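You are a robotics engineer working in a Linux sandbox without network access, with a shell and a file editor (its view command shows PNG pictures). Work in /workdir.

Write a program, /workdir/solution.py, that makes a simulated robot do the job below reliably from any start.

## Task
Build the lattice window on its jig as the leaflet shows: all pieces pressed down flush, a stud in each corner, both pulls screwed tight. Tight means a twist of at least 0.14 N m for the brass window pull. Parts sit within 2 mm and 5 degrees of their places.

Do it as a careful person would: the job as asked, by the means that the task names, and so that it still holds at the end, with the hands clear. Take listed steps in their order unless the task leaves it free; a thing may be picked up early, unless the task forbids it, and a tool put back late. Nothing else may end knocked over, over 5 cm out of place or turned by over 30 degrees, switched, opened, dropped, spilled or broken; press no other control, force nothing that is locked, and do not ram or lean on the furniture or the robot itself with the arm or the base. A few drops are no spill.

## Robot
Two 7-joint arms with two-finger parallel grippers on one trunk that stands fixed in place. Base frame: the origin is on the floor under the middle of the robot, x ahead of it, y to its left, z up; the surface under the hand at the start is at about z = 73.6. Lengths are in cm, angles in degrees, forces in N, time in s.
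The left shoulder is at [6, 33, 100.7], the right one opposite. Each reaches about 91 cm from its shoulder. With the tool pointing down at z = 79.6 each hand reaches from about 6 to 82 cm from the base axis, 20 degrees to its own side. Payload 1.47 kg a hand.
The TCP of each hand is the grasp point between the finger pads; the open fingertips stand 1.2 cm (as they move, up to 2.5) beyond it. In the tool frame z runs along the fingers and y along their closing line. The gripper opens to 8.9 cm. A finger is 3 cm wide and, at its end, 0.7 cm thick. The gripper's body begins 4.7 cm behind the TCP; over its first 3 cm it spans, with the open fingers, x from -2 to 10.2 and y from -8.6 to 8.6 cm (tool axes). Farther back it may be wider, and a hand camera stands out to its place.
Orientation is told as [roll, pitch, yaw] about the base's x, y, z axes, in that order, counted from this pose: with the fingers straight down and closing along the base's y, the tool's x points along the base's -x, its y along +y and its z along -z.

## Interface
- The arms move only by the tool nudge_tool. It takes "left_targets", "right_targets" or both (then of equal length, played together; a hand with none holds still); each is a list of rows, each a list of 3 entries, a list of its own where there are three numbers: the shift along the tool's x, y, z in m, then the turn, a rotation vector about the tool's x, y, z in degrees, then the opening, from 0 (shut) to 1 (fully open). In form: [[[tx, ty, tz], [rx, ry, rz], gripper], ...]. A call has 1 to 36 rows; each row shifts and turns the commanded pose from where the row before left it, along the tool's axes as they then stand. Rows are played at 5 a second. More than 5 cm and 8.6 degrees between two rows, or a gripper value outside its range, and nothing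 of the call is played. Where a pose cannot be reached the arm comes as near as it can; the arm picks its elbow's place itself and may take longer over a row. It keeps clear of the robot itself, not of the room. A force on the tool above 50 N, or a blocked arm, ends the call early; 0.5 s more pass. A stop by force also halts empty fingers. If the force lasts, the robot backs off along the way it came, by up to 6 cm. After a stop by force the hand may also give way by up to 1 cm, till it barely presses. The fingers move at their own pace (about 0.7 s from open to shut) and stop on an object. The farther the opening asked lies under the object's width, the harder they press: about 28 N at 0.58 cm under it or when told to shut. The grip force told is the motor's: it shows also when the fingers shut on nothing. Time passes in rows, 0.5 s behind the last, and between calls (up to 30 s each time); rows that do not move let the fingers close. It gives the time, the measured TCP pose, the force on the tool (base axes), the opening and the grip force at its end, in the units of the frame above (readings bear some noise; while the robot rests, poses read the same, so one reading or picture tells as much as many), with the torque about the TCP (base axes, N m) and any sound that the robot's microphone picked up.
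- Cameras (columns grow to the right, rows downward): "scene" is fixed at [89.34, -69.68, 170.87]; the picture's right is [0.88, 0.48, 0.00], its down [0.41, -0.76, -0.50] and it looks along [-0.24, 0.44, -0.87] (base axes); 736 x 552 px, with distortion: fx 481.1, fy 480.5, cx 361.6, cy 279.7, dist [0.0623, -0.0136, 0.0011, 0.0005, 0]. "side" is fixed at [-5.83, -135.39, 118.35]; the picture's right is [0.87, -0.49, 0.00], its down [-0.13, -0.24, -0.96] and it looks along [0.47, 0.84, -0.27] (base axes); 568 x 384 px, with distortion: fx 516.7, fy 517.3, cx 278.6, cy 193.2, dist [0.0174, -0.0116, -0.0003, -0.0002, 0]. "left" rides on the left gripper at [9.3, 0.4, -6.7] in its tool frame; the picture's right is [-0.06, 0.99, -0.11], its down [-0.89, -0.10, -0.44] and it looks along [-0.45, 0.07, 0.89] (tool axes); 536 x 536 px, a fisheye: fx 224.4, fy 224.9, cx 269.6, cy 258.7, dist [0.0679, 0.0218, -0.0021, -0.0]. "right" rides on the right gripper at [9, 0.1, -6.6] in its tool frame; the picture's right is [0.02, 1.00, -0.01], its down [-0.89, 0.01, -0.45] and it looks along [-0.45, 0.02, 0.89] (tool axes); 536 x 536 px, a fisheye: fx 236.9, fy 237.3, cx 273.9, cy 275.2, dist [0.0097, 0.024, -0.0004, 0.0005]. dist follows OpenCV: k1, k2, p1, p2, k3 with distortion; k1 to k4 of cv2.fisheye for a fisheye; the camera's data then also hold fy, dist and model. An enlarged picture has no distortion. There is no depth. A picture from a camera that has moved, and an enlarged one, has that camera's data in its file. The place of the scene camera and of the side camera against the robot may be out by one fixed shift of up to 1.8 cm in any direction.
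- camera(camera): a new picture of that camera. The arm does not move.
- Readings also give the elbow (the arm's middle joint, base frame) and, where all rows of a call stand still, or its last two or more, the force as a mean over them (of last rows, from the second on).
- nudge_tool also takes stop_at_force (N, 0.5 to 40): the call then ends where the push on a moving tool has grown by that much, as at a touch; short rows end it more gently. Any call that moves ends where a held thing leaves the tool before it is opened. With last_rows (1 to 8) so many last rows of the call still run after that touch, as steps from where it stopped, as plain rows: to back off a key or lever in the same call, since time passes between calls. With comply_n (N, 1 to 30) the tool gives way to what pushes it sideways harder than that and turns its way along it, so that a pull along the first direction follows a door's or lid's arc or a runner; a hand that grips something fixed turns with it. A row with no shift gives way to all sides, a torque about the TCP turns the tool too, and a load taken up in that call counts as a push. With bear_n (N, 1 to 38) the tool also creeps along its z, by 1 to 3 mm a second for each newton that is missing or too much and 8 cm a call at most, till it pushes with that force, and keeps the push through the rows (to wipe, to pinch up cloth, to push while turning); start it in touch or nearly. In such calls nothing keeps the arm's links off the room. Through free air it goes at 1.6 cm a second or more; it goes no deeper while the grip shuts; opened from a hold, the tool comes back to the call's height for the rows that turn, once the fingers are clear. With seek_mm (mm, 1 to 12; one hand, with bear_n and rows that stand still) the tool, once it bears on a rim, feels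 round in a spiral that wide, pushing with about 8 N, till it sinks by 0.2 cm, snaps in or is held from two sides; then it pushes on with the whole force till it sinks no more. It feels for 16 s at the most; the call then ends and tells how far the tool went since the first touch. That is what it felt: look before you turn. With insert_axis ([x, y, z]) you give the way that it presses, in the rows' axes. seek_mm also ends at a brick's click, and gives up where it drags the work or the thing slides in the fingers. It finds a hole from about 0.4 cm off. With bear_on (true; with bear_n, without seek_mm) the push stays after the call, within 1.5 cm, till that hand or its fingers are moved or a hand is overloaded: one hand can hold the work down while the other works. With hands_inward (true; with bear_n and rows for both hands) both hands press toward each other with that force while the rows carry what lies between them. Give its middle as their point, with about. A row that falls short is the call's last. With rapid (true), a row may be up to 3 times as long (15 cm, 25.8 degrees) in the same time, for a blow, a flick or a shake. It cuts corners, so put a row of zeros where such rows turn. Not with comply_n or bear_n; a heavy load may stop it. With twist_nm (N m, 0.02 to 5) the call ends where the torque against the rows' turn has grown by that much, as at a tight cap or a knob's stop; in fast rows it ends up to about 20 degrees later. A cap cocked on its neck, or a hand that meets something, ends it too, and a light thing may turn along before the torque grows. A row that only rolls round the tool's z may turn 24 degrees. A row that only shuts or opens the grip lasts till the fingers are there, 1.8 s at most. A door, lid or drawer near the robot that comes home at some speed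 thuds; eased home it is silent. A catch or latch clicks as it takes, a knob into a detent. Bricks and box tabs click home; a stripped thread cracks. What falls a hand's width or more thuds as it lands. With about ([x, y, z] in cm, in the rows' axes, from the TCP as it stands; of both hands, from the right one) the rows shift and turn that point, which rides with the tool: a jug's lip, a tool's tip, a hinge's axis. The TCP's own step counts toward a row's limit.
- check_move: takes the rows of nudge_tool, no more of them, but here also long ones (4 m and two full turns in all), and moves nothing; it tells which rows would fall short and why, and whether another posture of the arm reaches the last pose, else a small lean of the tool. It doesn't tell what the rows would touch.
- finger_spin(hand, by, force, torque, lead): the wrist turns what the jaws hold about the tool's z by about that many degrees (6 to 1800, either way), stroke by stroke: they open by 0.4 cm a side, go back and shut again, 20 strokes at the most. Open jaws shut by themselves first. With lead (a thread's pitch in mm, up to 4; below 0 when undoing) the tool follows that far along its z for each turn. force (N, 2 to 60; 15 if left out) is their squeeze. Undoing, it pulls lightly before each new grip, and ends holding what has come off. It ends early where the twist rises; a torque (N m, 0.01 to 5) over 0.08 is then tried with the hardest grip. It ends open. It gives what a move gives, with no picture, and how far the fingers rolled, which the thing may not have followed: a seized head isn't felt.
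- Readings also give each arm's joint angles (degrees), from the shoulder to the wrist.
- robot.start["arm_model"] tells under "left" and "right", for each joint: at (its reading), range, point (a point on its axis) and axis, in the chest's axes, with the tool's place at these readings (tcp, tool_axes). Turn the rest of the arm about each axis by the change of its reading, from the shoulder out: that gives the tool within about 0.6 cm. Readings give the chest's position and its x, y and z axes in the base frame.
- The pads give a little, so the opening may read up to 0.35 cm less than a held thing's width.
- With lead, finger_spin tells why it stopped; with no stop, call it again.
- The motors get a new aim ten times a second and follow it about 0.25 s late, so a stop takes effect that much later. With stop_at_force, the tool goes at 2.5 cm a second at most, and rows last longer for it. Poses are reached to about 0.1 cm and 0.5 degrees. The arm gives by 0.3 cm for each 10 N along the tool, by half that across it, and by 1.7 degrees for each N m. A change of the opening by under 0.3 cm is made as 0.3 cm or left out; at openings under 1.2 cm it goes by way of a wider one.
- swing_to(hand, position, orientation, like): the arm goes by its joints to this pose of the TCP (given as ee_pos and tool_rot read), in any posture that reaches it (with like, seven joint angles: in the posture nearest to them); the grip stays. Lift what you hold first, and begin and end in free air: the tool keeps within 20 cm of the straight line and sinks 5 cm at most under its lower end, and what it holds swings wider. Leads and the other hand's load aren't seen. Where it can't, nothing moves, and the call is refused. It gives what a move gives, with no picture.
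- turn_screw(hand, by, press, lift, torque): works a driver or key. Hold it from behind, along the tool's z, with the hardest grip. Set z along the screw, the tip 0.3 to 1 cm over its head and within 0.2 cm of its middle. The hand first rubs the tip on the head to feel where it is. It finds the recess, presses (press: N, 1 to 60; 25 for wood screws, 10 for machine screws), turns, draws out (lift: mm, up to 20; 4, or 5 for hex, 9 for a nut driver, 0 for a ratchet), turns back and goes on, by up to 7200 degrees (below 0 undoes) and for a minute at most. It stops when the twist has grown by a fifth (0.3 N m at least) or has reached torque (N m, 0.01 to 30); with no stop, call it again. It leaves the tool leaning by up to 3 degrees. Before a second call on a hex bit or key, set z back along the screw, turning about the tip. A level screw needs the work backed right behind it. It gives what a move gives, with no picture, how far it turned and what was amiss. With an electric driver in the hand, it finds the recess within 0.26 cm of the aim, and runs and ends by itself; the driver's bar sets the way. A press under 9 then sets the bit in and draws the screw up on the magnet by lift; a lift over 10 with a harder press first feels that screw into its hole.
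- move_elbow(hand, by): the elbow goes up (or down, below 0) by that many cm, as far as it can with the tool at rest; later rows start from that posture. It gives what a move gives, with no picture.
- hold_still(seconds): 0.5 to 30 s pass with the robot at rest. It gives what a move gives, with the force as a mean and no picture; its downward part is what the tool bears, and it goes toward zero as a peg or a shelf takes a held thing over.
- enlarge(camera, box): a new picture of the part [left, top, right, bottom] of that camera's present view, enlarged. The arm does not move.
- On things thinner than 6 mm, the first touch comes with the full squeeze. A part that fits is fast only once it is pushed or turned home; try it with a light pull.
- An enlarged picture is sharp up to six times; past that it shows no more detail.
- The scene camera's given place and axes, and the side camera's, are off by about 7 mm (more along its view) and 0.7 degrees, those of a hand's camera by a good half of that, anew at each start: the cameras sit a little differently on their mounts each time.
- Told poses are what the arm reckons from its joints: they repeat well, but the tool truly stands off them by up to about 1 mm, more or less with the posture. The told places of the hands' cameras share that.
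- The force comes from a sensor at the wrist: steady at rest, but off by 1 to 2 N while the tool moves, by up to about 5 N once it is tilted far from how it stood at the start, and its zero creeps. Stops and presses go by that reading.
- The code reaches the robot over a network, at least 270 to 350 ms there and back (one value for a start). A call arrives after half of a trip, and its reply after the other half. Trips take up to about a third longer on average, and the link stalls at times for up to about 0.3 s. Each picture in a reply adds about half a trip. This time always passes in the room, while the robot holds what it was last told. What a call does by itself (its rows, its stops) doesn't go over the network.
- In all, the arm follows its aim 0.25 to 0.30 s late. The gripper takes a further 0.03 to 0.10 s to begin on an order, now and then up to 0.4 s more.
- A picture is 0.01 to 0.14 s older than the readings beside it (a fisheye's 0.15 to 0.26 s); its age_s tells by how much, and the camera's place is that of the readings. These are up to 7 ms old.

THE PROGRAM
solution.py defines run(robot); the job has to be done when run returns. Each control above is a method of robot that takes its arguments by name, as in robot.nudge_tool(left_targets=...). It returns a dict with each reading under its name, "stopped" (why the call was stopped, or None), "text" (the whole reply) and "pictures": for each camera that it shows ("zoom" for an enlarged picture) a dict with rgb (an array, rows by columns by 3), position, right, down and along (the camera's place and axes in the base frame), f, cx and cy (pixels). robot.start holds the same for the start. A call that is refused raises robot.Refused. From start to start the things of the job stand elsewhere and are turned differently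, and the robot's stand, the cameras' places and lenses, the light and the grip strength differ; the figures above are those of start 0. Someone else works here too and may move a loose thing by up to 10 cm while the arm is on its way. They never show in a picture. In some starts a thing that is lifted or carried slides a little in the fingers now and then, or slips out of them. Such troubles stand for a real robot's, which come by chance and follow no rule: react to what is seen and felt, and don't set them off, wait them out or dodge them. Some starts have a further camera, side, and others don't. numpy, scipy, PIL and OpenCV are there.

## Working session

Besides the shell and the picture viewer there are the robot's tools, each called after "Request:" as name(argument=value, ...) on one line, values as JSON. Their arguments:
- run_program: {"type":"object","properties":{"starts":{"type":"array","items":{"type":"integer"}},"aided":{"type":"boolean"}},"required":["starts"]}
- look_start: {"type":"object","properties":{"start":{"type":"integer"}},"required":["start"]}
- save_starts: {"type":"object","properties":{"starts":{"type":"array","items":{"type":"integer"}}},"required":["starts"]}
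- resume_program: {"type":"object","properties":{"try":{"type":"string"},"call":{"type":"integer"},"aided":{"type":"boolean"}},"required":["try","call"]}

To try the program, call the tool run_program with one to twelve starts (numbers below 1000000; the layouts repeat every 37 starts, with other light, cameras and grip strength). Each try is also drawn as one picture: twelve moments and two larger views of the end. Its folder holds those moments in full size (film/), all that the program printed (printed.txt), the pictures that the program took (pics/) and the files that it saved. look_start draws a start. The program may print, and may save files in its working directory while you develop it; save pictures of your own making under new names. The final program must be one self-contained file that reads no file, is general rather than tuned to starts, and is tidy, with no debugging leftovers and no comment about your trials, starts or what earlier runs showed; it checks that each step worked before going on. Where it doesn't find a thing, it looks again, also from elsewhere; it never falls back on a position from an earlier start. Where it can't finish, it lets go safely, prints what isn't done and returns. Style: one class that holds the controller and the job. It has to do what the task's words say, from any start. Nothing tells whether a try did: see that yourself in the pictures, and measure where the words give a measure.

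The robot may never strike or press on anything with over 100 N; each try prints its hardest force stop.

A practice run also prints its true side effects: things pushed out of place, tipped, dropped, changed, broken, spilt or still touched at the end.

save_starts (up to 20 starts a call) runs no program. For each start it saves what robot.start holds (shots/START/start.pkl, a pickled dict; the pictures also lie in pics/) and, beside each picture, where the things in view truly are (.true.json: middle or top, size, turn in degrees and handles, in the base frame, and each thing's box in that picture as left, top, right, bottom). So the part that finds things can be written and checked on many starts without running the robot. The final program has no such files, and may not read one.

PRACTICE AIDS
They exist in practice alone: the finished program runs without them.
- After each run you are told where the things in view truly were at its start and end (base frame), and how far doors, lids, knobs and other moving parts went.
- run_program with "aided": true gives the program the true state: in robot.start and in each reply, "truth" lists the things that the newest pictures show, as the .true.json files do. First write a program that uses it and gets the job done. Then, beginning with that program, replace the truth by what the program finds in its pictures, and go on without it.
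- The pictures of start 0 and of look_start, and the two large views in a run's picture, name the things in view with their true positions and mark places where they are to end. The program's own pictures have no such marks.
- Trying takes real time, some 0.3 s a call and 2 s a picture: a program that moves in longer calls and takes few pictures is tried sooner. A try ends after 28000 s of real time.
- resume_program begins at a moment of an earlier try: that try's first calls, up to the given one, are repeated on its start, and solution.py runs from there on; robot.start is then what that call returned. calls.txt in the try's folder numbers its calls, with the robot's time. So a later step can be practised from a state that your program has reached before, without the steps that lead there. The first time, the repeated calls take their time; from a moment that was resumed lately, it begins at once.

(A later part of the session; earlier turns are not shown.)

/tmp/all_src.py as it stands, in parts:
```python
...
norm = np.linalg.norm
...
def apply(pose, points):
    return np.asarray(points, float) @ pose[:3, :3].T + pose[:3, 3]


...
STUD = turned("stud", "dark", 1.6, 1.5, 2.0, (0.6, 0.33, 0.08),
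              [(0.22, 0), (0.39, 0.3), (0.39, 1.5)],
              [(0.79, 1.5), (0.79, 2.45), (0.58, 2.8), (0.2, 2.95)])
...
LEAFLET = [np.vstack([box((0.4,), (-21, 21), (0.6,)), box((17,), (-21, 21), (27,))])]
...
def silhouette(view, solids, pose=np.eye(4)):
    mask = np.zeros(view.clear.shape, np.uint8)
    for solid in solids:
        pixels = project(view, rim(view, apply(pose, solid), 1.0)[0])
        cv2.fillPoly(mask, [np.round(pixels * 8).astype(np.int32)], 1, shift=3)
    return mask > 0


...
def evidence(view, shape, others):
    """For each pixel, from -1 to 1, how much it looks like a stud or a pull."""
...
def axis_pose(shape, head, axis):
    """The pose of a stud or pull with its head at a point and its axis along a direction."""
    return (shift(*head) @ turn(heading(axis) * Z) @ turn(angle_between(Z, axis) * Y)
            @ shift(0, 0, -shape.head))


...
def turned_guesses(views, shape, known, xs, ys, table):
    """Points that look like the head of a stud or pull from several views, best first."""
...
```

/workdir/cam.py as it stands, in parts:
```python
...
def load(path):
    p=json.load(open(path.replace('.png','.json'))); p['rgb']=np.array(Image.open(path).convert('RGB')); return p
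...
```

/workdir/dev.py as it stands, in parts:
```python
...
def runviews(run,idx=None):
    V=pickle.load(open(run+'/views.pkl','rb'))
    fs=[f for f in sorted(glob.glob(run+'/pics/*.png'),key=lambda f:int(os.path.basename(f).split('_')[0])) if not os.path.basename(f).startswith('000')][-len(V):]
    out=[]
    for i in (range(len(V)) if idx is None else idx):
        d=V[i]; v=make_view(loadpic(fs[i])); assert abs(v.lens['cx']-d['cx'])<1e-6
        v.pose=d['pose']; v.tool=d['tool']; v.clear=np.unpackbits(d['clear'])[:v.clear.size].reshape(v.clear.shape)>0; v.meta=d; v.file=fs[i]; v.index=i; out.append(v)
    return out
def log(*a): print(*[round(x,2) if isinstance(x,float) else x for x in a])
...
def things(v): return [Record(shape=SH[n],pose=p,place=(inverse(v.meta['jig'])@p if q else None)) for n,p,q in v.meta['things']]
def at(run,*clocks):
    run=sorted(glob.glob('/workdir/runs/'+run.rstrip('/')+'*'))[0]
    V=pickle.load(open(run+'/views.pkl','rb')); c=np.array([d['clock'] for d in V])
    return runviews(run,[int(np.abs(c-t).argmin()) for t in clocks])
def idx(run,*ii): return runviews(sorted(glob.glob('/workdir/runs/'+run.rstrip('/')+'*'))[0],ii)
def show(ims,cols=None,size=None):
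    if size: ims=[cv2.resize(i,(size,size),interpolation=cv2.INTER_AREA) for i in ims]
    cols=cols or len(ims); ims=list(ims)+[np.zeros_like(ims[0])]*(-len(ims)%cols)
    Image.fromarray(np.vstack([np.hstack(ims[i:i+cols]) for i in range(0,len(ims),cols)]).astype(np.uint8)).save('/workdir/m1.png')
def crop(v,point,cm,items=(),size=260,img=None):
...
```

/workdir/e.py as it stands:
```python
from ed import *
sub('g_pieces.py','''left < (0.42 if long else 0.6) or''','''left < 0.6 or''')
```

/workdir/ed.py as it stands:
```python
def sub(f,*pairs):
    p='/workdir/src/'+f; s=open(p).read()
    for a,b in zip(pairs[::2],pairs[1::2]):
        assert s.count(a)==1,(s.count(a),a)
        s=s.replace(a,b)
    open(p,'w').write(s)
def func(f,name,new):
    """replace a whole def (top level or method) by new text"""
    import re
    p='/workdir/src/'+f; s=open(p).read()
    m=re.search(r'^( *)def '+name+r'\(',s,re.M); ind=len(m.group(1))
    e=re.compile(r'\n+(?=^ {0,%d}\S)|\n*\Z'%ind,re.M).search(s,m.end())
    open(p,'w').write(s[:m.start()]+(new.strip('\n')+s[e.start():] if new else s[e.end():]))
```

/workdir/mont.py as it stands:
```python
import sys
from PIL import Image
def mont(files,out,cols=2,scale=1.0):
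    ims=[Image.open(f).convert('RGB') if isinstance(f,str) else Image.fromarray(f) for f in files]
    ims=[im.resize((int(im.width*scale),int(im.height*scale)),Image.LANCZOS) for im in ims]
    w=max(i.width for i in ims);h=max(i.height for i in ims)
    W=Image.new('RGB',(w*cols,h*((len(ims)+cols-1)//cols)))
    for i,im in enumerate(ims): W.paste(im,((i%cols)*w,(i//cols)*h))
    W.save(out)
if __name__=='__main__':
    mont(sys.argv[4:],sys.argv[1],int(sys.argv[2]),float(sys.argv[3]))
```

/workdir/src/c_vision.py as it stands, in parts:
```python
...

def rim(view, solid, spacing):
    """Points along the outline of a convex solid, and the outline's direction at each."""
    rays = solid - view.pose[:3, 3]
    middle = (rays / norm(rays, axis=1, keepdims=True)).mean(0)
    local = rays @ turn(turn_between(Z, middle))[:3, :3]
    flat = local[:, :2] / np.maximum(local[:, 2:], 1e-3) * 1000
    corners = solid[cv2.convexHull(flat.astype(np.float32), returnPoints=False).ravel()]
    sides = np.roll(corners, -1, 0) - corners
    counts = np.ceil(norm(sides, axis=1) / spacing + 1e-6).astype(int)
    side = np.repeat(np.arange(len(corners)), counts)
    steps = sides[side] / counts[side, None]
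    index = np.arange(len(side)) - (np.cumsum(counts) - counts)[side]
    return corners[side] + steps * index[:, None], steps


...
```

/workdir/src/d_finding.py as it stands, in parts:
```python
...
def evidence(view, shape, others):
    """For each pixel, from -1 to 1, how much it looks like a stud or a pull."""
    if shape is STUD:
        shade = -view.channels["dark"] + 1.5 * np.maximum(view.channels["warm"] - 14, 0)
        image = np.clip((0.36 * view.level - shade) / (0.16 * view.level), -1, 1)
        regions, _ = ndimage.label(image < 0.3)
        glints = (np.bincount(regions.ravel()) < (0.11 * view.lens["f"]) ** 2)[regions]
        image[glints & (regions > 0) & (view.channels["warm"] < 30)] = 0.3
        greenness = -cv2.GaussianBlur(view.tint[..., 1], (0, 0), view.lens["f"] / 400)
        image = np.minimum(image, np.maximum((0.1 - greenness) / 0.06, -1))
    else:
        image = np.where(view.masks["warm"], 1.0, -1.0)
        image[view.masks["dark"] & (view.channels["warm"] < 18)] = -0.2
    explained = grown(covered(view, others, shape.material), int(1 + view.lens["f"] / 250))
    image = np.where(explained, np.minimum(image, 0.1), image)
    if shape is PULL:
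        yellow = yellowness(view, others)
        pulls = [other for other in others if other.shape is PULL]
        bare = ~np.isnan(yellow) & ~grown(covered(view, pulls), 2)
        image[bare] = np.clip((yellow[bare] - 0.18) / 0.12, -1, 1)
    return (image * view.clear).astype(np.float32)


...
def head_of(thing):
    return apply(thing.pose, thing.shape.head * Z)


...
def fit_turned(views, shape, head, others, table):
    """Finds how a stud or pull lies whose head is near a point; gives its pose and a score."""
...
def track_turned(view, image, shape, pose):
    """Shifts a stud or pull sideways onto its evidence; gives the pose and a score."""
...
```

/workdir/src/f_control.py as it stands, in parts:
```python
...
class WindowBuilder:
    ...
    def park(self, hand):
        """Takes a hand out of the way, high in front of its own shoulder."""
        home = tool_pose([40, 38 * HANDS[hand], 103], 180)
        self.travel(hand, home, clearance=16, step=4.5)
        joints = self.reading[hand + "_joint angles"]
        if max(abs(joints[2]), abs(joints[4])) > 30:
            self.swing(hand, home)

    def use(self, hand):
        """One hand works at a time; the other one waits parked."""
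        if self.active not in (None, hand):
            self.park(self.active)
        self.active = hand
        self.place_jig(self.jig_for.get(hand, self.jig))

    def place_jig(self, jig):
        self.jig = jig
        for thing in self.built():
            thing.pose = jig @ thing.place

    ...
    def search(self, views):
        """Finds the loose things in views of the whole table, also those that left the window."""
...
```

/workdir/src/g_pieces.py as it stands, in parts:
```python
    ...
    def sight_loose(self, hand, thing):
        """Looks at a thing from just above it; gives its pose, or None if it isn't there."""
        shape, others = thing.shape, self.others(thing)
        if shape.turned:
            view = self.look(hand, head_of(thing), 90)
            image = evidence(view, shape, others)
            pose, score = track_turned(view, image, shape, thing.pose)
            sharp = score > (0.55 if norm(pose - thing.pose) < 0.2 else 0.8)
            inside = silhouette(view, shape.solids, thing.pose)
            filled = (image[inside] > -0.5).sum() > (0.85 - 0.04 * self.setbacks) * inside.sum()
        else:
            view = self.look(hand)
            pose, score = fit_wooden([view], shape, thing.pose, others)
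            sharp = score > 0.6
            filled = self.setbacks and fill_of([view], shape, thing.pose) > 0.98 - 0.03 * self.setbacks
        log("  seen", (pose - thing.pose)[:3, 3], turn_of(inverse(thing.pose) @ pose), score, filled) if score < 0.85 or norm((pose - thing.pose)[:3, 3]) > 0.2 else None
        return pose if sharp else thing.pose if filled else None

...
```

```bash
cd /workdir && w(){ echo "== $1"; awk -v a=$2 -v b=$3 '{t=$1; gsub(/[\[\]]/,"",t); if (t+0>=a && t+0<=b) print}' runs/044_start$1/printed.txt | grep -v realign | cut -c1-170; }; w 51 1140 1330; w 46 280 345; w 55 835 900; w 42 825 875; w 50 470 530; cat t10.py | head -30
```

```text
== 51
[1144] move stud 5.55 from [43.84 -5.84 75.73] [0. 0. 1.] to [74.21 16.77 75.46] [0. 0. 1.] 0.27 3.3
[1144] take stud left [-0.9  0.   1.4] 0 2.15
[1167]   seen [-0.59  0.01  0.  ] [0. 0. 0.] 0.59 False
[1167] SETBACK 1
[1202] leaflet 0.4 85.34 -8.14 5.25
[1216] inspect stud [43.86 -5.85  1.97] [0. 0. 1.] 0.91 views 119
[1216] survey missing [] views 109
[1216] move stud 5.53 from [43.86 -5.85 75.73] [0. 0. 1.] to [74.21 16.77 75.46] [0. 0. 1.] 0.27 3.3
[1216] take stud left [-0.9  0.   1.4] 0 2.15
[1234]   seen [-0.59  0.09  0.  ] [0. 0. 0.] 0.59 False
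[1234] SETBACK 2
[1267] leaflet 0.4 85.37 -8.44 5.25
[1281] inspect stud [43.86 -5.87  1.98] [0. 0. 1.] 0.92 views 134
[1281] survey missing [] views 124
[1281] move stud 7.43 from [43.86 -5.87 75.73] [0. 0. 1.] to [74.21 16.77 75.39] [0. 0. 1.] 0.21 3.3
[1281] take stud left [ 0.58 -0.    2.69] 55 3.3
[1310]   closed  1.6 [ 0.01  0.02 -0.04]
[1320]   in hand [0.1  0.03 0.  ] [-0.25 -0.44 -0.  ] 0.91
[1320]   hole [0. 0. 0.] 0.0 view 139
[1329]   lowered [0.03 0.03 0.12] of 1.29 [-1.1, -0.7, 1.3]
== 46
[287] plan long lattice bar 0.26 [-4.6  0.   0. ] 0
[287] take long lattice bar left [-2.2   0.    0.45] 0 2.8
[300]   seen [0. 0. 0.] [ 0. -0.  0.] 0.0 0
[300] SETBACK 1
[335] leaflet 0.39 81.93 -16.46 -12.0
== 55
[849] plan short lattice bar 3.56 [0.  4.4 0. ] 0
[849] take short lattice bar right [-6.9   0.    0.75] 0 1.9
[852]   seen [0. 0. 0.] [0. 0. 0.] 0.0 0
[852] SETBACK 1
[885] leaflet 0.4 85.36 -0.12 13.5
[899] inspect piece short lattice bar [ 64.19 -21.46  74.06] [0.9  0.36 0.65 0.39 0.9  0.44 0.37 0.38 0.66 0.44 0.39 0.49] -> 0 [0. 0. 1.] view 90
[899] survey missing [] views 80
[899] plan short lattice bar 0.68 [0.  4.4 0. ] 0
[899] take short lattice bar right [2.3  0.   1.01] 10 2.8
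== 42
[831] plan short lattice bar 4.85 [0. 0. 0.] 0
[831] take short lattice bar right [-6.9   0.    1.41] 10 1.65
[842]   closed  1.22 [-0.01  0.06  0.04]
[847]   in hand [ 0. -0.  0.] [0.   0.   0.02] 0.53
[847]   SLID [ 0.47  0.   -1.46] [-0.   10.21  0.  ] 0.67
[847]   jig seen [ 0.07 -0.08 -0.02] [-0.01 -0.    0.01] 0.68
[856]   SOUGHT [0.03 0.03 0.88] [-0.14 -0.03  0.07]  it sank a [-0.1 -0.1  0.8]
[856]   lowered left 0.07 [-0.14 -0.03] [-0.9, -0.6, 0.1] None
[874] move stud 0.55 from [ 35.04 -17.39  76.27] [0. 0. 1.] to [ 45.96 -26.98  76.03] [0. 0. 1.] 0.27 3.3
[874] take stud right [0.  0.  1.4] 0 2.8
== 50
[483]   press right [  4.6 -11.5   1.8] pitch 10.0 proud 0.6 [-0.9, 0.3, 1.4] None
[484] SETBACK 1
[517] leaflet 0.4 88.49 5.9 -4.5
[517]   wood long lattice bar [73.97 -0.58 73.89] 95.69 [0.56]
[517]   wood long lattice bar [74.45 66.05 73.84] 4.5 [0.]
[517]   wood long lattice bar [73.84 -0.69 75.37] 95.43 [0.98 0.98 0.43 0.76 0.74 0.74 0.39 0.64]
[530] inspect piece long lattice bar [73.86 -0.66 76.27] [0.3  0.06 0.32 0.04 0.97 0.47 0.44 0.46 0.74 0.32 0.4  0.48] -> 0 [-0.02  0.01  1.  ] view 72
[530] survey missing [] views 62
[530] plan long lattice bar 1.38 [4.6 0.  0. ] 0
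[530] take long lattice bar left [2.2  0.   1.15] 29 2.8
from dev import *
import sys
ims=[]
for run in sorted(sum([glob.glob('runs/'+r+'*') for r in sys.argv[1:]],[])):
    fs=sorted(glob.glob(run+'/film/[0-9]*'))
    a,b=[np.array(Image.open(f).convert('L')) for f in (fs[0],fs[-1])]
    im=cv2.resize(np.dstack([a,b,b]),(330,248),interpolation=cv2.INTER_AREA)
    cv2.putText(im,run[5:],(3,14),0,0.5,(255,255,0),1); ims.append(im)
show(ims,4)
```

```bash
cd /workdir && grep -E "stud" runs/044_start48/printed.txt | awk '{t=$1; gsub(/[\[\]]/,"",t); if (t+0<1130 || t+0>1670) print}' | cut -c1-150; sed -n 1,60p dev.py
```

```text
[144] inspect stud [37.51 -2.    2.  ] [0. 0. 1.] 0.91 views 23
[153] inspect stud [36.56 12.65  2.27] [ 0.32  0.44 -0.84] 0.83 views 26
[167] inspect stud [38.12 -9.59  2.03] [0. 0. 1.] 0.96 views 29
[178] inspect stud [ 53.63 -27.02   1.98] [0. 0. 1.] 0.95 views 32
[187] inspect stud [ 52.3  -19.6    1.25] [ 0.99 -0.1  -0.11] 0.58 views 35
[200] inspect stud [55.87 34.42  1.26] [-1.  0.  0.] 0.66 views 38
[200] survey missing [('stud', 1)] views 7
[254] inspect stud [36.59 12.67  2.35] [ 0.38  0.4  -0.83] 0.82 views 51
[265] inspect stud [66.44 31.9   0.75] [-1.    0.03 -0.01] 0.7 views 54
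[281] inspect stud [ 52.16 -19.54   1.5 ] [ 1.   -0.06  0.07] 0.59 views 57
[281] survey missing [('stud', 1)] views 41
[1013] move stud 0.55 from [37.51 -2.   75.71] [0. 0. 1.] to [ 70.9  -15.33  75.49] [0. 0. 1.] 0.27 3.3
[1013] take stud right [0.  0.  1.4] 0 2.8
[1060] move stud 0.57 from [38.12 -9.59 75.71] [0. 0. 1.] to [50.04 11.33 75.49] [0. 0. 1.] 0.27 3.3
[1060] take stud right [0.  0.  1.4] 0 3.3
[1109] move stud 0.58 from [ 53.63 -27.02  75.71] [0. 0. 1.] to [ 51.32 -16.24  75.49] [0. 0. 1.] 0.27 3.3
[1109] take stud right [0.  0.  1.4] 0 3.3
[1672] inspect stud [53.24 -9.83  3.04] [-0.95  0.1   0.3 ] 0.4 views 260
[1681] inspect stud [57.86 -9.63  2.99] [-0.92  0.17  0.36] 0.42 views 263
[1691] inspect stud [57.77 -9.63  2.74] [-0.43  0.2   0.88] 0.39 views 266
[1700] inspect stud [52.9  -5.32  3.3 ] [-0.86  0.22  0.45] 0.56 views 269
[1709] inspect stud [52.6   3.38  3.  ] [-0.92  0.    0.4 ] 0.41 views 272
[1719] inspect stud [52.74 -0.81  2.74] [-0.52 -0.52  0.67] 0.31 views 275
[1719] survey missing [('stud', 1)] views 241
[1764] inspect stud [36.6  12.74  1.98] [0. 0. 1.] 0.89 views 288
[1764] move stud 1.2 from [36.6  12.74 75.71] [0. 0. 1.] to [69.6  12.25 75.48] [0. 0. 1.] 0.27 3.3
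[1764] take stud left [0.  0.  1.4] 0 3.3
import glob, json, os
from PIL import Image
open('/tmp/all_src.py','w').write(''.join(open(f).read() for f in sorted(glob.glob('/workdir/src/*.py')))); exec(compile(open('/tmp/all_src.py').read(),'/tmp/all_src.py','exec'))
from mont import mont
np.set_printoptions(precision=2,suppress=True,linewidth=160)
def loadpic(path):
    p=json.load(open(path.replace('.png','.json'))); p['rgb']=np.array(Image.open(path).convert('RGB')); return p
def draw(view,items,scale=1,img=None):
    im=np.ascontiguousarray(view.rgb.astype(np.uint8)) if img is None else img
    im=cv2.resize(im,None,fx=scale,fy=scale,interpolation=cv2.INTER_CUBIC)
    for solids,pose in items:
        for s in solids:
            px=(project(view,rim(view,apply(pose,s),0.5)[0])+0.5)*scale-0.5
            cv2.polylines(im,[np.round(px*8).astype(np.int32)],True,(0,255,255),1,cv2.LINE_AA,3)
    return im
import pickle
def runviews(run,idx=None):
    V=pickle.load(open(run+'/views.pkl','rb'))
    fs=[f for f in sorted(glob.glob(run+'/pics/*.png'),key=lambda f:int(os.path.basename(f).split('_')[0])) if not os.path.basename(f).startswith('000')][-len(V):]
    out=[]
    for i in (range(len(V)) if idx is None else idx):
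        d=V[i]; v=make_view(loadpic(fs[i])); assert abs(v.lens['cx']-d['cx'])<1e-6
        v.pose=d['pose']; v.tool=d['tool']; v.clear=np.unpackbits(d['clear'])[:v.clear.size].reshape(v.clear.shape)>0; v.meta=d; v.file=fs[i]; v.index=i; out.append(v)
    return out
def log(*a): print(*[round(x,2) if isinstance(x,float) else x for x in a])
def truth(start):
    seen={}
    for f in glob.glob(f'/workdir/shots/{start}/pics/*.true.json'):
        for th in json.load(open(f))['things']: seen[(th['name'],tuple(th['centre']))]=th
    return list(seen.values())
SH={s.name:s for s in [RACK]+[s for s,_ in STEPS]}
def things(v): return [Record(shape=SH[n],pose=p,place=(inverse(v.meta['jig'])@p if q else None)) for n,p,q in v.meta['things']]
def at(run,*clocks):
    run=sorted(glob.glob('/workdir/runs/'+run.rstrip('/')+'*'))[0]
    V=pickle.load(open(run+'/views.pkl','rb')); c=np.array([d['clock'] for d in V])
    return runviews(run,[int(np.abs(c-t).argmin()) for t in clocks])
def idx(run,*ii): return runviews(sorted(glob.glob('/workdir/runs/'+run.rstrip('/')+'*'))[0],ii)
def show(ims,cols=None,size=None):
    if size: ims=[cv2.resize(i,(size,size),interpolation=cv2.INTER_AREA) for i in ims]
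    cols=cols or len(ims); ims=list(ims)+[np.zeros_like(ims[0])]*(-len(ims)%cols)
    Image.fromarray(np.vstack([np.hstack(ims[i:i+cols]) for i in range(0,len(ims),cols)]).astype(np.uint8)).save('/workdir/m1.png')
def crop(v,point,cm,items=(),size=260,img=None):
    c=project(v,point); h=cm*v.lens['f']/norm(point-v.pose[:3,3]); k=size/2/h
    M=np.array([[k,0,size/2-k*c[0]],[0,k,size/2-k*c[1]]])
    im=cv2.warpAffine(np.clip(v.rgb if img is None else img,0,255).astype(np.uint8),M,(size,size),flags=cv2.INTER_CUBIC)
    for solids,pose in items:
        for s in solids:
            px=project(v,rim(v,apply(pose,s),0.5)[0])*k+M[:,2]
            cv2.polylines(im,[np.round(px*8).astype(np.int32)],True,(0,255,255),1,cv2.LINE_AA,3)
    return im
def offline(start,ck=None,view=None):
    """a builder with no robot, from a checkpoint or from a logged view"""
    st=pickle.load(open(f'/workdir/shots/{start}/start.pkl','rb'))
    R=Record(start=st,camera=lambda camera:st)
    b=WindowBuilder(R)
    if ck:
        d=pickle.load(open(ck,'rb')); T=[(n,p,q) for n,p,q,r in d.pop('things')]; b.__dict__.update(d)
    else:
        m=view.meta; b.jig,b.table,b.leaflet=m['jig'],m['table'],m['leaflet']; T=[(n,p,inverse(b.jig)@p if q else None) for n,p,q in m['things']]
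    P=dict((s.name,p) for s,p in STEPS)
```

View /workdir/m1.png

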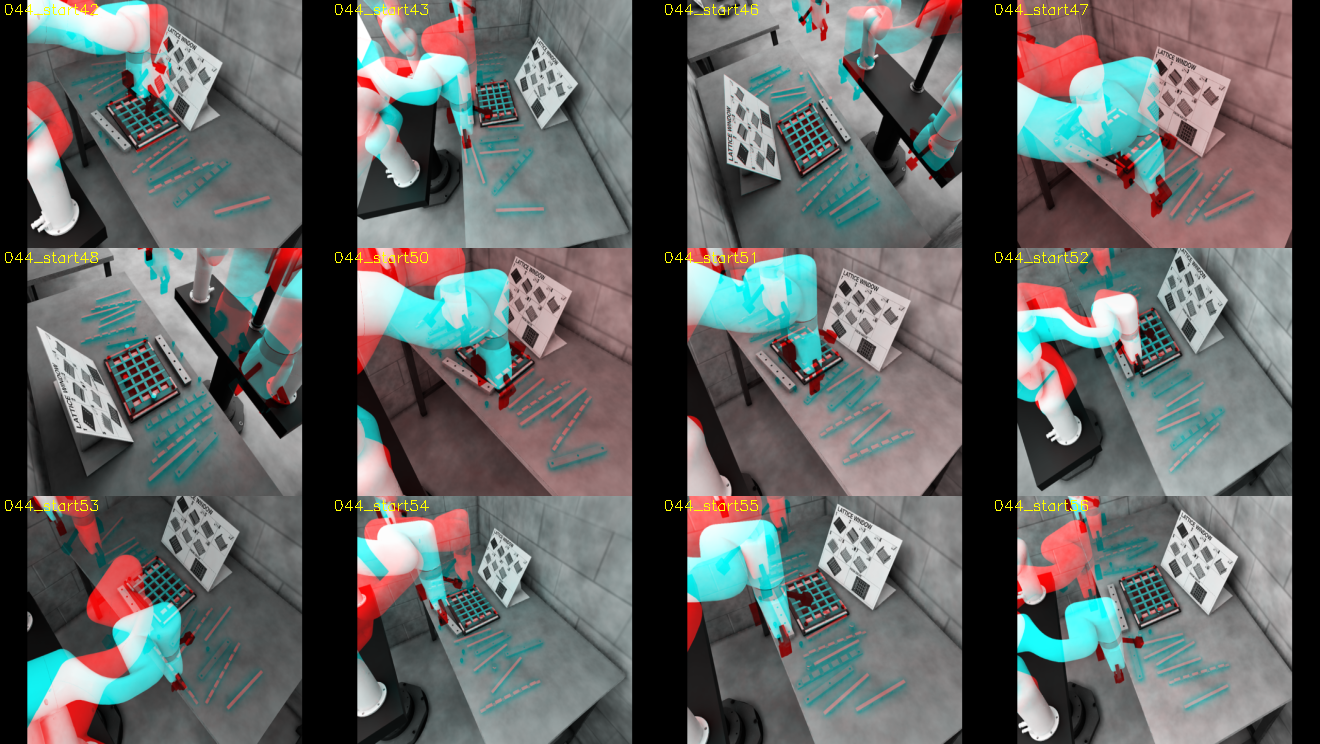

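```bash
cd /workdir && cat > t12.py <<'E'
from dev import *
ims=[]
vs=idx('044_start48',26,27,28)
head=np.array([36.6,12.74,75.71]); up=axis_pose(STUD,head,Z)
for v in vs:
    ims.append(crop(v,head,3.5,[(STUD.solids,up)]))
v2=at('044_start51',1160,1167)
h2=np.array([43.84,-5.84,75.73]); up2=axis_pose(STUD,h2,Z)
for v in v2: ims.append(crop(v,h2,3.5,[(STUD.solids,up2)]))
for v in vs:
    e=evidence(v,STUD,[t for t in things(v) if t.shape is not STUD]); ims.append(crop(v,head,3.5,[(STUD.solids,up)],img=np.dstack([(e+1)*127]*3)))
for v in v2:
    e=evidence(v,STUD,[t for t in things(v) if t.shape is not STUD]); ims.append(crop(v,h2,3.5,[(STUD.solids,up2)],img=np.dstack([(e+1)*127]*3)))
show(ims,5)
print([v.level for v in vs+v2])
E
python3 t12.py
```

```text
[100.0, 100.0, 124.64452362060547, 163.25917053222656, 168.92327880859375]
```

View /workdir/m1.png

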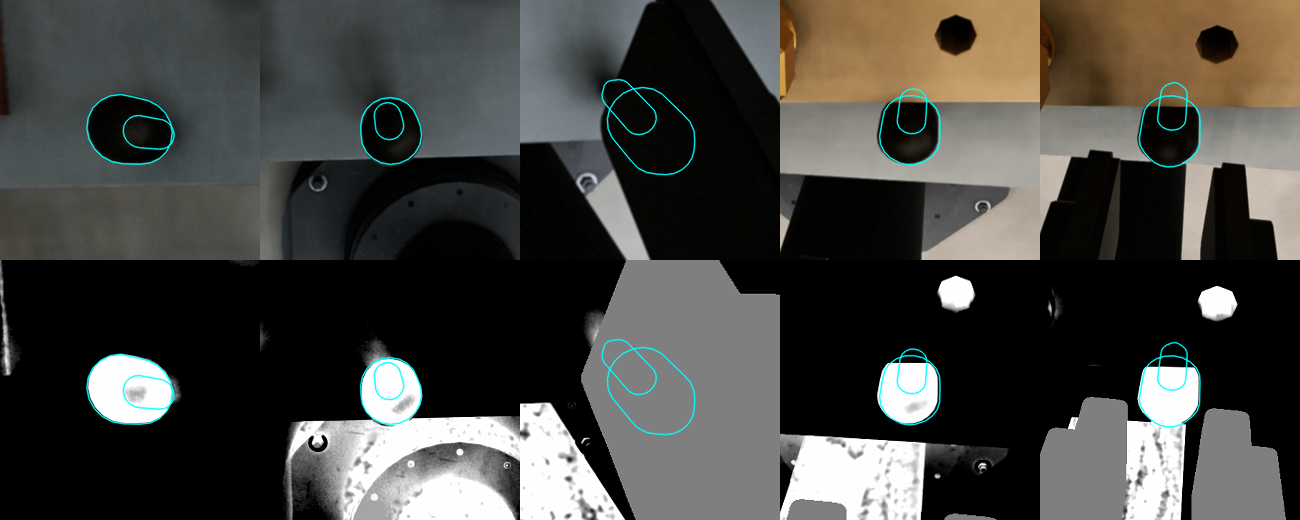

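```bash
cd /workdir && nproc; awk '$2>495 && $2<514' runs/044_start47/calls.txt; cp solution.py sol_044_dev.py; cat > solution.py <<'E'
def run(robot):
    s = robot.start
    print({k: s[k] for k in s if k.startswith(("left", "right")) and ("joint" in k or "pos" in k or "rot" in k or "elbow" in k)})
    print(s["text"][:1500])
E
python3 - <<'E'
import pickle,glob
st=pickle.load(open(sorted(glob.glob('shots/*/start.pkl'))[0],'rb'))
print(st['arm_model']['left']['range'])
E
```

```text
2
252 497.5 s nudge_tool
253 499.2 s nudge_tool
254 500.9 s nudge_tool
255 503.2 s nudge_tool
256 506.0 s nudge_tool
257 507.3 s nudge_tool
258 510.0 s nudge_tool
259 511.6 s nudge_tool
260 513.2 s nudge_tool
[[-175.0, 175.0], [-116.0, 118.0], [-175.0, 175.0], [-3.0, 181.0], [-175.0, 175.0], [-95.0, 178.0], [-175.0, 175.0]]
```

Request:
resume_program(try="044_start47", call=258, aided=true)

```text
start 47: the program ran to its end; ended at 510 s after 0 calls; force stops 0; side effects: none; picture: runs/045_start47/film.png
truly, at the start (base frame, cm): long frame piece middle [65.0, 29.9, 74.3], turned 8.0 degrees; long frame piece middle [62.8, 35.2, 74.3], turned 10.0 degrees; long lattice bar middle [76.0, 49.5, 74.3], turned -171.0 degrees; long lattice bar middle [75.1, -37.9, 74.3], turned 1.0 degrees; long lattice bar middle [70.9, 58.1, 74.3], turned 165.0 degrees; short frame piece middle [71.9, -11.3, 74.3], turned 15.0 degrees; short frame piece middle [67.9, -27.0, 74.3], turned 179.0 degrees; short lattice bar middle [73.4, -22.8, 74.3], turned -8.0 degrees; short lattice bar middle [72.8, -16.4, 74.3], turned -173.0 degrees; short lattice bar middle [68.1, -31.9, 74.3], turned 6.0 degrees; short lattice bar middle [62.9, 40.8, 74.3], turned -175.0 degrees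; short lattice bar middle [76.0, -45.3, 74.3], turned 160.0 degrees; iron corner stud middle [48.9, 6.1, 74.8], turned 35.0 degrees; iron corner stud middle [54.9, 16.1, 74.8], turned 174.0 degrees; iron corner stud middle [47.7, -2.9, 74.8], turned 93.0 degrees; iron corner stud middle [55.7, -13.2, 74.8], turned -107.0 degrees
truly, at the end (base frame, cm): long frame piece middle [78.5, 9.6, 75.5], turned -86.0 degrees; long frame piece middle [59.0, 8.1, 75.5], turned -85.0 degrees; long lattice bar middle [73.3, 9.2, 75.5], turned 94.0 degrees; long lattice bar middle [75.1, -37.9, 74.3], turned 1.0 degrees; long lattice bar middle [68.7, 8.8, 75.5], turned 94.0 degrees; short frame piece middle [71.9, -11.3, 74.3], turned 15.0 degrees; short frame piece middle [67.9, -27.0, 74.3], turned 179.0 degrees; short lattice bar middle [73.4, -22.8, 74.3], turned -8.0 degrees; short lattice bar middle [72.8, -16.4, 74.3], turned -173.0 degrees; short lattice bar middle [68.1, -31.9, 74.3], turned 6.0 degrees; short lattice bar middle [62.9, 40.8, 74.3], turned -175.0 degrees; short lattice bar middle [76.0, -45.3, 74.3], turned 160.0 degrees; iron corner stud middle [48.9, 6.1, 74.8], turned 35.0 degrees; iron corner stud middle [54.9, 16.1, 74.8], turned 174.0 degrees; iron corner stud middle [47.7, -2.9, 74.8], turned 93.0 degrees; iron corner stud middle [55.7, -13.2, 74.8], turned -107.0 degrees
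{'left_ee_pos': [69.85, -0.64, 82.4], 'left_tool_rot': [-0.6, 8.9, 121.0], 'left_joint angles': [175.3, -82.7, -94.1, 55.9, -81.0, 81.8, -8.0], 'left_elbow': [35.39, 30.19, 104.0], 'right_ee_pos': [40.05, -37.96, 103.04], 'right_tool_rot': [0.2, 0.0, 179.9], 'right_joint angles': [-4.4, -26.4, -3.1, 131.6, -1.6, 74.7, -6.6], 'right_elbow': [-2.29, -32.6, 129.3], "left joints allow a turn about the tool's z of": [160.0, -180.0]}
clock: 510.0
left_ee_pos: [69.85, -0.64, 82.4]
left_tool_rot: [-0.6, 8.9, 121.0]
left_contact_force: [-0.2, 0.3, 0.4]
left_wrist_torque: [-0.03, -0.02, -0.02]
left_width: 0.0
left_grasp_force: 21.1
left_joint angles: [175.3, -82.7, -94.1, 55.9, -81.0, 81.8, -8.0]
left_elbow: [35.39, 30.19, 104.0]
left hand out of reach, approached as far as the arm can: row 8 (row 8: joint 1 at its end (1 is at the shoulder); short by 2.7 cm and 4.0 degrees)
right_ee_pos: [40.05, -37.96, 103.04]
right_tool_rot: [0.2, 0.0, 179.9]
right_contact_force: [-0.1, 0.3, -0.3]
right_wrist_torque: [-0.04, -0.01, 0.0]
right_width: 8.86
right_grasp_force: 0.2
right_joint angles: [-4.4, -26.4, -3.1, 131.6, -1.6, 74.7, -6.6]
right_elbow: [-2.29, -32.6, 129.3]
left joints allow a turn about the tool's z of: [160.0, -180.0]
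chest position: [0.0, -0.02, 100.7]
chest axes: [[1.0, 0.0, 0.0], [0.0, 1.0, 0.0], [0.0, 0.0, 1.0]]
```

```bash
cd /workdir && PYTHONPATH=/workdir python3 - <<'E'
from ed import *
func('f_control.py','use','''    def use(self, hand):
        """One hand works at a time, the other one waits parked; an arm that has wound up is unwound."""
        if self.active not in (None, hand):
            self.park(self.active)
        if abs(self.reading[hand + "_joint angles"][0]) > 130 and self.opening[hand] > 0:
            log("  UNWIND", hand, self.reading[hand + "_joint angles"])
            self.park(hand)
        self.active = hand
        self.place_jig(self.jig_for.get(hand, self.jig))
''')
sub('c_vision.py','''def rim(view, solid, spacing):''','''def broad(mask, radius):
    """The parts of a mask into which discs of a radius fit, with a small margin."""
    core = cv2.distanceTransform(mask.astype(np.uint8), cv2.DIST_L2, 5) > radius
    return cv2.distanceTransform((~core).astype(np.uint8), cv2.DIST_L2, 5) < 1.05 * radius


def rim(view, solid, spacing):''')
sub('d_finding.py','''        image = np.minimum(image, np.maximum((0.1 - greenness) / 0.06, -1))
''','''        image = np.minimum(image, np.maximum((0.1 - greenness) / 0.06, -1))
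        dark = cv2.GaussianBlur(np.where(view.clear, image, 1), (0, 0), view.lens["f"] / 150) > -0.3
        image = np.where(broad(dark, 0.1 * view.lens["f"]), np.minimum(image, 0.1), image)
''')
E
cat > t13.py <<'E'
from dev import *
import re,sys
from multiprocessing import Pool
cv2.setNumThreads(1)
jobs=[]
for run in sorted(sum([glob.glob('runs/'+r+'*') for r in sys.argv[1:]],[])):
    for l in open(run+'/printed.txt'):
        m=re.search(r'inspect stud \[(.*?)\] \[(.*?)\] (\S+) views (\d+)',l)
        if m: jobs.append((run,np.array(m[1].split(),float),np.array(m[2].split(),float),float(m[3]),int(m[4])))
def f(j):
    run,h,a,s,i=j
    vs=runviews(run,[i,i+1,i+2]); t=vs[0].meta['table']; h=h+t*Z
    oth=[x for x in things(vs[0]) if not (x.shape is STUD and norm(head_of(x)-h)<1)]
    r=fit_turned(vs,STUD,h+[0.1,-0.1,0.1],oth,t)
    p,sc=r[0] if isinstance(r,list) else r
    h2=apply(p,STUD.head*Z)
    if max(s,sc)>0.62 and (abs(s-sc)>0.05 or norm(h2-h)>0.15 or a@p[:3,2]<0.95): return f"{run[5:]} {i} old {h-t*Z} {a} {s} new {h2-t*Z} {p[:3,2]} {sc:.2f}"
print(len(jobs))
with Pool(2) as P:
    for r in P.imap(f,jobs):
        if r: print(r,flush=True)
E
python3 t12.py; time python3 t13.py 044 040 026
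```

```text
[100.0, 100.0, 124.64452362060547, 163.25917053222656, 168.92327880859375]
194
026_start14 32 old [48.18  8.56  2.53] [0. 0. 1.] 0.29 new [48.65 10.02  0.93] [-0.52  0.81  0.27] 0.78
026_start14 35 old [ 33.25 -23.84   3.28] [-0.49 -0.18 -0.85] 0.43 new [ 33.02 -23.58   0.84] [-0.62 -0.02 -0.78] 0.67
044_start48 26 old [36.56 12.65  2.27] [ 0.32  0.44 -0.84] 0.83 new [36.62 12.73  2.  ] [0. 0. 1.] 0.99
044_start48 38 old [55.87 34.42  1.26] [-1.  0.  0.] 0.66 new [56.57 34.58  1.44] [0.93 0.32 0.15] 0.65
044_start48 51 old [36.59 12.67  2.35] [ 0.38  0.4  -0.83] 0.82 new [36.64 12.75  2.04] [0. 0. 1.] 0.98
044_start48 142 old [36.57 12.68  2.29] [ 0.34  0.39 -0.86] 0.83 new [36.62 12.76  1.98] [0. 0. 1.] 0.98
044_start48 151 old [77.11 23.46  2.15] [-0.8  -0.37 -0.48] 0.51 new [79.11 24.75  3.  ] [0.65 0.42 0.64] 0.99
044_start48 167 old [36.6  12.68  2.27] [ 0.34  0.38 -0.86] 0.84 new [36.62 12.75  2.01] [0. 0. 1.] 0.99
044_start48 170 old [77.36 23.48  2.25] [-0.78 -0.4  -0.49] 0.5 new [77.68 23.01  5.25] [0.86 0.36 0.36] 0.86
044_start48 192 old [36.56 12.66  2.33] [ 0.33  0.45 -0.83] 0.83 new [36.6  12.76  1.97] [0. 0. 1.] 0.97
044_start48 201 old [77.2  23.36  2.22] [-0.79 -0.46 -0.4 ] 0.47 new [77.95 23.16  4.62] [ 0.58  0.42 -0.7 ] 0.85
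044_start48 226 old [77.65 23.86  2.44] [-0.91 -0.21 -0.36] 0.59 new [78.33 23.26  5.44] [ 0.74  0.41 -0.53] 0.91
044_start48 251 old [36.6  12.67  2.3 ] [ 0.34  0.37 -0.86] 0.83 new [36.63 12.75  1.97] [0. 0. 1.] 0.99
044_start48 254 old [77.21 23.43  2.2 ] [-0.78 -0.41 -0.47] 0.49 new [79.37 24.89  2.99] [0.44 0.23 0.87] 0.99
044_start52 38 old [29.33 10.82  0.98] [ 0.71  0.55 -0.44] 0.6 new [29.83 10.5   1.83] [ 0.   -0.65  0.76] 0.89
real	0m50.050s
user	1m36.267s
sys	0m2.020s
```

View /workdir/m1.png

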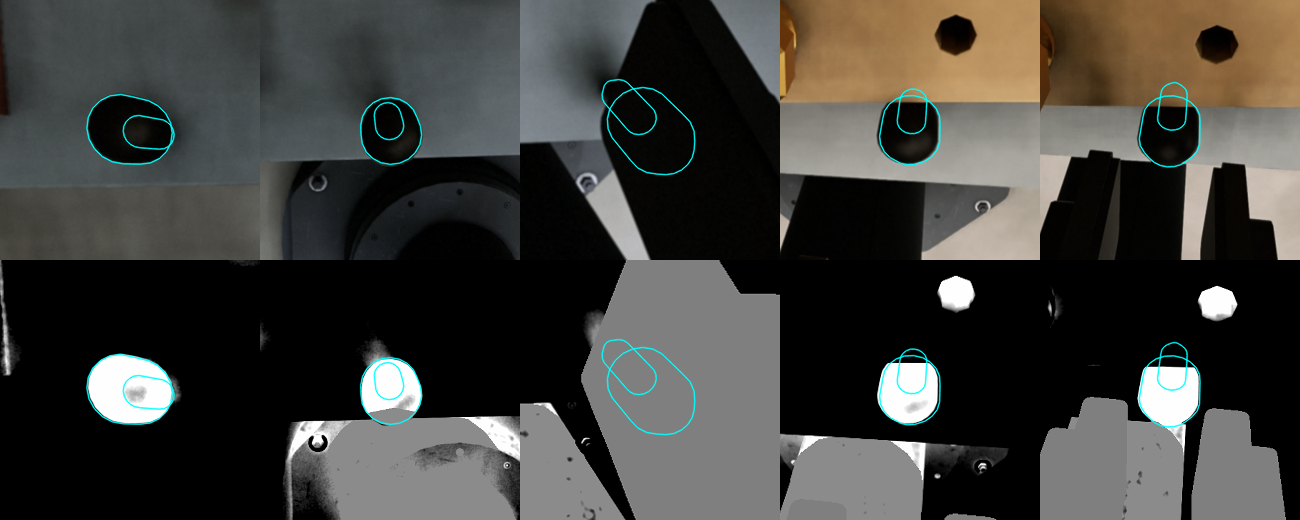

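```bash
cd /workdir && PYTHONPATH=/workdir python3 - <<'E'
from ed import *
sub('d_finding.py','np.minimum(image, 0.1), image)\n    else','np.minimum(image, 0.21), image)\n    else')
sub('g_pieces.py','''            inside = silhouette(view, shape.solids, thing.pose)
''','''            head = apply(thing.pose, shape.solids[-1])
            inside = silhouette(view, [head[head[:, 2] > head_of(thing)[2]]])
''')
E
python3 t13.py 044 040 026 025
cat > t14.py <<'E'
from dev import *
v2=at('044_start51',1160,1167,1228,1234)
h2=np.array([43.84,-5.84,75.73]); up=axis_pose(STUD,h2,Z)
for v in v2:
    e=evidence(v,STUD,[t for t in things(v) if t.shape is not STUD]); p,s=track_turned(v,e,STUD,up)
    head=apply(up,STUD.solids[-1]); ins=silhouette(v,[head[head[:,2]>h2[2]]])
    print((p-up)[:3,3],s,(e[ins]>-0.5).mean())
E
python3 t14.py; ls t*.py | xargs grep -l turned_guesses
```

```text
231
026_start14 32 old [48.18  8.56  2.53] [0. 0. 1.] 0.29 new [48.65 10.02  0.93] [-0.52  0.81  0.27] 0.78
044_start48 26 old [36.56 12.65  2.27] [ 0.32  0.44 -0.84] 0.83 new [36.62 12.75  1.92] [0. 0. 1.] 0.90
044_start48 38 old [55.87 34.42  1.26] [-1.  0.  0.] 0.66 new [56.57 34.58  1.44] [0.93 0.32 0.15] 0.65
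044_start48 51 old [36.59 12.67  2.35] [ 0.38  0.4  -0.83] 0.82 new [36.62 12.74  2.07] [0. 0. 1.] 0.89
044_start48 142 old [36.57 12.68  2.29] [ 0.34  0.39 -0.86] 0.83 new [36.61 12.74  2.01] [0. 0. 1.] 0.89
044_start48 151 old [77.11 23.46  2.15] [-0.8  -0.37 -0.48] 0.51 new [78.36 24.36  2.52] [-0.77 -0.07 -0.63] 0.69
044_start48 167 old [36.6  12.68  2.27] [ 0.34  0.38 -0.86] 0.84 new [36.62 12.76  1.99] [0. 0. 1.] 0.90
044_start48 170 old [77.36 23.48  2.25] [-0.78 -0.4  -0.49] 0.5 new [78.26 23.14  5.25] [ 0.84  0.42 -0.33] 0.66
044_start48 192 old [36.56 12.66  2.33] [ 0.33  0.45 -0.83] 0.83 new [36.6  12.76  1.97] [0. 0. 1.] 0.90
044_start48 226 old [77.65 23.86  2.44] [-0.91 -0.21 -0.36] 0.59 new [78.4 24.3  2.3] [-0.8  -0.08 -0.6 ] 0.68
044_start48 251 old [36.6  12.67  2.3 ] [ 0.34  0.37 -0.86] 0.83 new [36.61 12.74  1.99] [0. 0. 1.] 0.90
044_start48 254 old [77.21 23.43  2.2 ] [-0.78 -0.41 -0.47] 0.49 new [79.26 24.77  3.08] [0.77 0.54 0.34] 0.65
044_start52 38 old [29.33 10.82  0.98] [ 0.71  0.55 -0.44] 0.6 new [29.75 10.52  1.78] [-0.03 -0.66  0.75] 0.63
[0.   0.05 0.  ] 0.8586295832052092 0.9515331355093967
[-0.28  0.04  0.  ] 0.6259326428480321 0.9823087129588678
[0.   0.04 0.  ] 0.869010328737946 0.9682902909447532
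[-0.26  0.08  0.  ] 0.6291242358816571 0.9633347883020515
t2.py
```

```bash
cd /workdir && cat > t15.py <<'E'
from dev import *
import dev,re,sys
from multiprocessing import Pool
cv2.setNumThreads(1)
B=dev.broad
def f(run):
    L=open(run+'/printed.txt').read()
    i=int(re.search(r'survey missing .* views (\d+)',L)[1])
    vs=runviews(run,range(i,i+11)); last=vs.pop(); t=last.meta['table']; x,y=last.meta['jig'][:2,3]
    true=[np.array(m.split(),float) for m in re.findall(r'move stud \S+ from \[(.*?)\]',L)]
    known=[k for k in things(last) if not k.shape.turned]
    if last.meta['leaflet'] is not None:
        for v in vs: v.clear&=~silhouette(v,LEAFLET,last.meta['leaflet'])
    out=run[5:]
    for b in (lambda m,r:m&False,B):
        dev.broad=b
        g=turned_guesses(vs,STUD,known,(min(x-30,34),x+38),(y-78,y+75),t)
        out+=' | '+' '.join(('*%.2f' if any(norm((h-q)[:2])<1.2 for q in true) else '%.2f')%s for s,h in g[:7])
    return out
with Pool(2) as P:
    for r in P.imap(f,sorted(sum([glob.glob('runs/'+r+'*') for r in sys.argv[1:]],[]))): print(r,flush=True)
E
python3 t15.py 044 040 026
cat > t12.py <<'E'
from dev import *
ims=[]
for run,i,h,a in (('026_start14',32,[48.65,10.02,0.93],[-0.52,0.81,0.27]),('044_start48',54,[66.44,31.9,0.75],[-1,0.03,0])):
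  vs=idx(run,i,i+1,i+2); head=np.array(h)+vs[0].meta['table']*Z; up=axis_pose(STUD,head,np.array(a))
  for v in vs: ims.append(crop(v,head,3.5,[(STUD.solids,up)],220))
  for v in vs:
    e=evidence(v,STUD,things(v)); ims.append(crop(v,head,3.5,[(STUD.solids,up)],220,img=np.dstack([(e+1)*127]*3)))
show(ims,6)
E
python3 t12.py
```

```text
026_start14 | *0.59 *0.58 *0.58 0.56 0.31 0.26 0.25 | *0.58 *0.58 *0.58 0.56 0.26 0.25 0.25
026_start15 | *0.62 *0.59 *0.57 *0.55 0.29 0.27 0.25 | *0.62 *0.59 *0.58 *0.55 0.29 0.27 0.24
026_start16 | *0.63 *0.62 *0.59 *0.58 0.31 0.26 0.25 | *0.63 *0.62 *0.59 *0.58 0.28 0.25 0.24
026_start17 | *0.55 *0.54 *0.53 *0.51 0.39 0.32 0.30 | *0.55 *0.54 *0.53 *0.51 0.38 0.32 0.30
026_start18 | *0.58 *0.57 *0.57 *0.56 0.29 0.28 0.27 | *0.58 *0.57 *0.57 *0.57 0.29 0.29 0.28
026_start19 | *0.56 *0.55 *0.50 0.48 0.22 0.21 0.21 | *0.56 *0.55 0.48 *0.46 0.22 0.21 0.21
026_start41 | *0.64 *0.62 *0.61 *0.54 0.31 0.30 0.28 | *0.64 *0.62 *0.61 *0.54 0.30 0.28 0.28
026_start42 | *0.61 *0.61 *0.60 *0.58 0.30 0.29 0.29 | *0.62 *0.61 *0.60 *0.58 0.29 0.29 0.28
026_start43 | *0.62 *0.59 0.59 *0.58 0.30 0.28 0.27 | *0.62 *0.59 0.59 *0.58 0.30 0.28 0.27
026_start9 | *0.60 *0.58 *0.58 *0.53 0.37 0.36 0.34 | *0.59 *0.58 *0.55 *0.53 0.36 0.34 0.33
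040_start18 | *0.59 *0.59 *0.58 *0.56 0.24 0.23 0.23 | *0.59 *0.59 *0.58 *0.56 0.26 0.23 0.22
040_start37 | *0.62 *0.61 *0.59 *0.58 0.32 0.29 0.27 | *0.62 *0.61 *0.58 *0.56 0.32 0.28 0.27
040_start38 | *0.60 *0.59 *0.59 *0.56 *0.37 0.32 0.30 | *0.59 *0.59 *0.56 *0.56 *0.37 0.26 0.26
040_start39 | *0.58 *0.56 *0.56 *0.50 0.42 0.31 0.30 | *0.58 *0.56 *0.55 *0.50 0.42 0.31 0.30
040_start40 | *0.59 *0.57 *0.57 *0.56 0.34 0.33 0.29 | *0.59 *0.57 *0.57 *0.56 0.34 0.29 0.28
040_start41 | *0.64 *0.63 *0.61 *0.54 0.32 0.31 0.30 | *0.64 *0.63 *0.61 *0.54 0.30 0.29 0.28
040_start44 | *0.62 *0.60 *0.57 *0.56 0.31 0.30 0.30 | *0.62 *0.60 *0.57 *0.50 0.31 0.31 0.30
040_start45 | *0.59 *0.58 *0.58 *0.53 0.28 0.25 0.25 | *0.59 *0.58 *0.58 *0.53 0.28 0.26 0.25
040_start49 | *0.64 *0.54 *0.54 *0.53 0.35 0.27 0.26 | *0.64 *0.53 *0.53 *0.51 0.36 0.27 0.26
040_start50 | *0.60 *0.59 *0.58 0.46 0.33 0.33 0.30 | *0.60 *0.59 *0.57 0.46 0.33 0.32 0.30
044_start42 | *0.61 *0.60 *0.60 *0.58 0.30 0.30 0.28 | *0.61 *0.60 *0.60 *0.58 0.29 0.28 0.26
044_start43 | 0.63 *0.60 *0.59 0.58 0.28 0.27 0.27 | 0.63 *0.60 *0.59 0.58 0.28 0.27 0.27
044_start46 | *0.58 *0.57 *0.54 *0.54 0.31 0.30 0.29 | *0.58 *0.57 *0.54 *0.51 0.31 0.30 0.29
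044_start47 | *0.63 *0.62 *0.62 *0.61 0.36 0.31 0.31 | *0.63 *0.62 *0.62 *0.61 0.36 0.31 0.30
044_start48 | *0.62 *0.61 *0.60 *0.59 0.36 0.32 0.32 | *0.62 *0.61 *0.60 *0.59 0.36 0.32 0.29
044_start50 | *0.59 *0.59 *0.58 *0.50 0.33 0.32 0.31 | *0.59 *0.59 *0.58 *0.50 0.32 0.32 0.31
044_start51 | *0.63 *0.62 *0.62 *0.62 0.29 0.27 0.27 | *0.63 *0.62 *0.62 *0.62 0.27 0.26 0.26
044_start52 | *0.42 *0.32 0.31 *0.30 0.28 0.26 0.25 | *0.42 *0.32 0.31 *0.30 0.28 0.26 0.25
044_start53 | *0.62 *0.58 *0.56 *0.55 0.44 0.42 0.30 | *0.62 *0.56 *0.55 *0.50 0.44 0.42 0.27
044_start54 | *0.59 *0.53 *0.50 *0.49 0.44 0.43 0.39 | *0.59 *0.52 *0.50 *0.49 0.43 0.42 0.38
044_start55 | *0.61 *0.59 *0.55 *0.51 0.30 0.28 0.24 | *0.61 *0.59 *0.56 *0.51 0.30 0.28 0.25
044_start56 | *0.59 *0.56 *0.56 *0.53 0.34 0.32 0.26 | *0.59 *0.56 *0.54 *0.53 0.34 0.32 0.25
```

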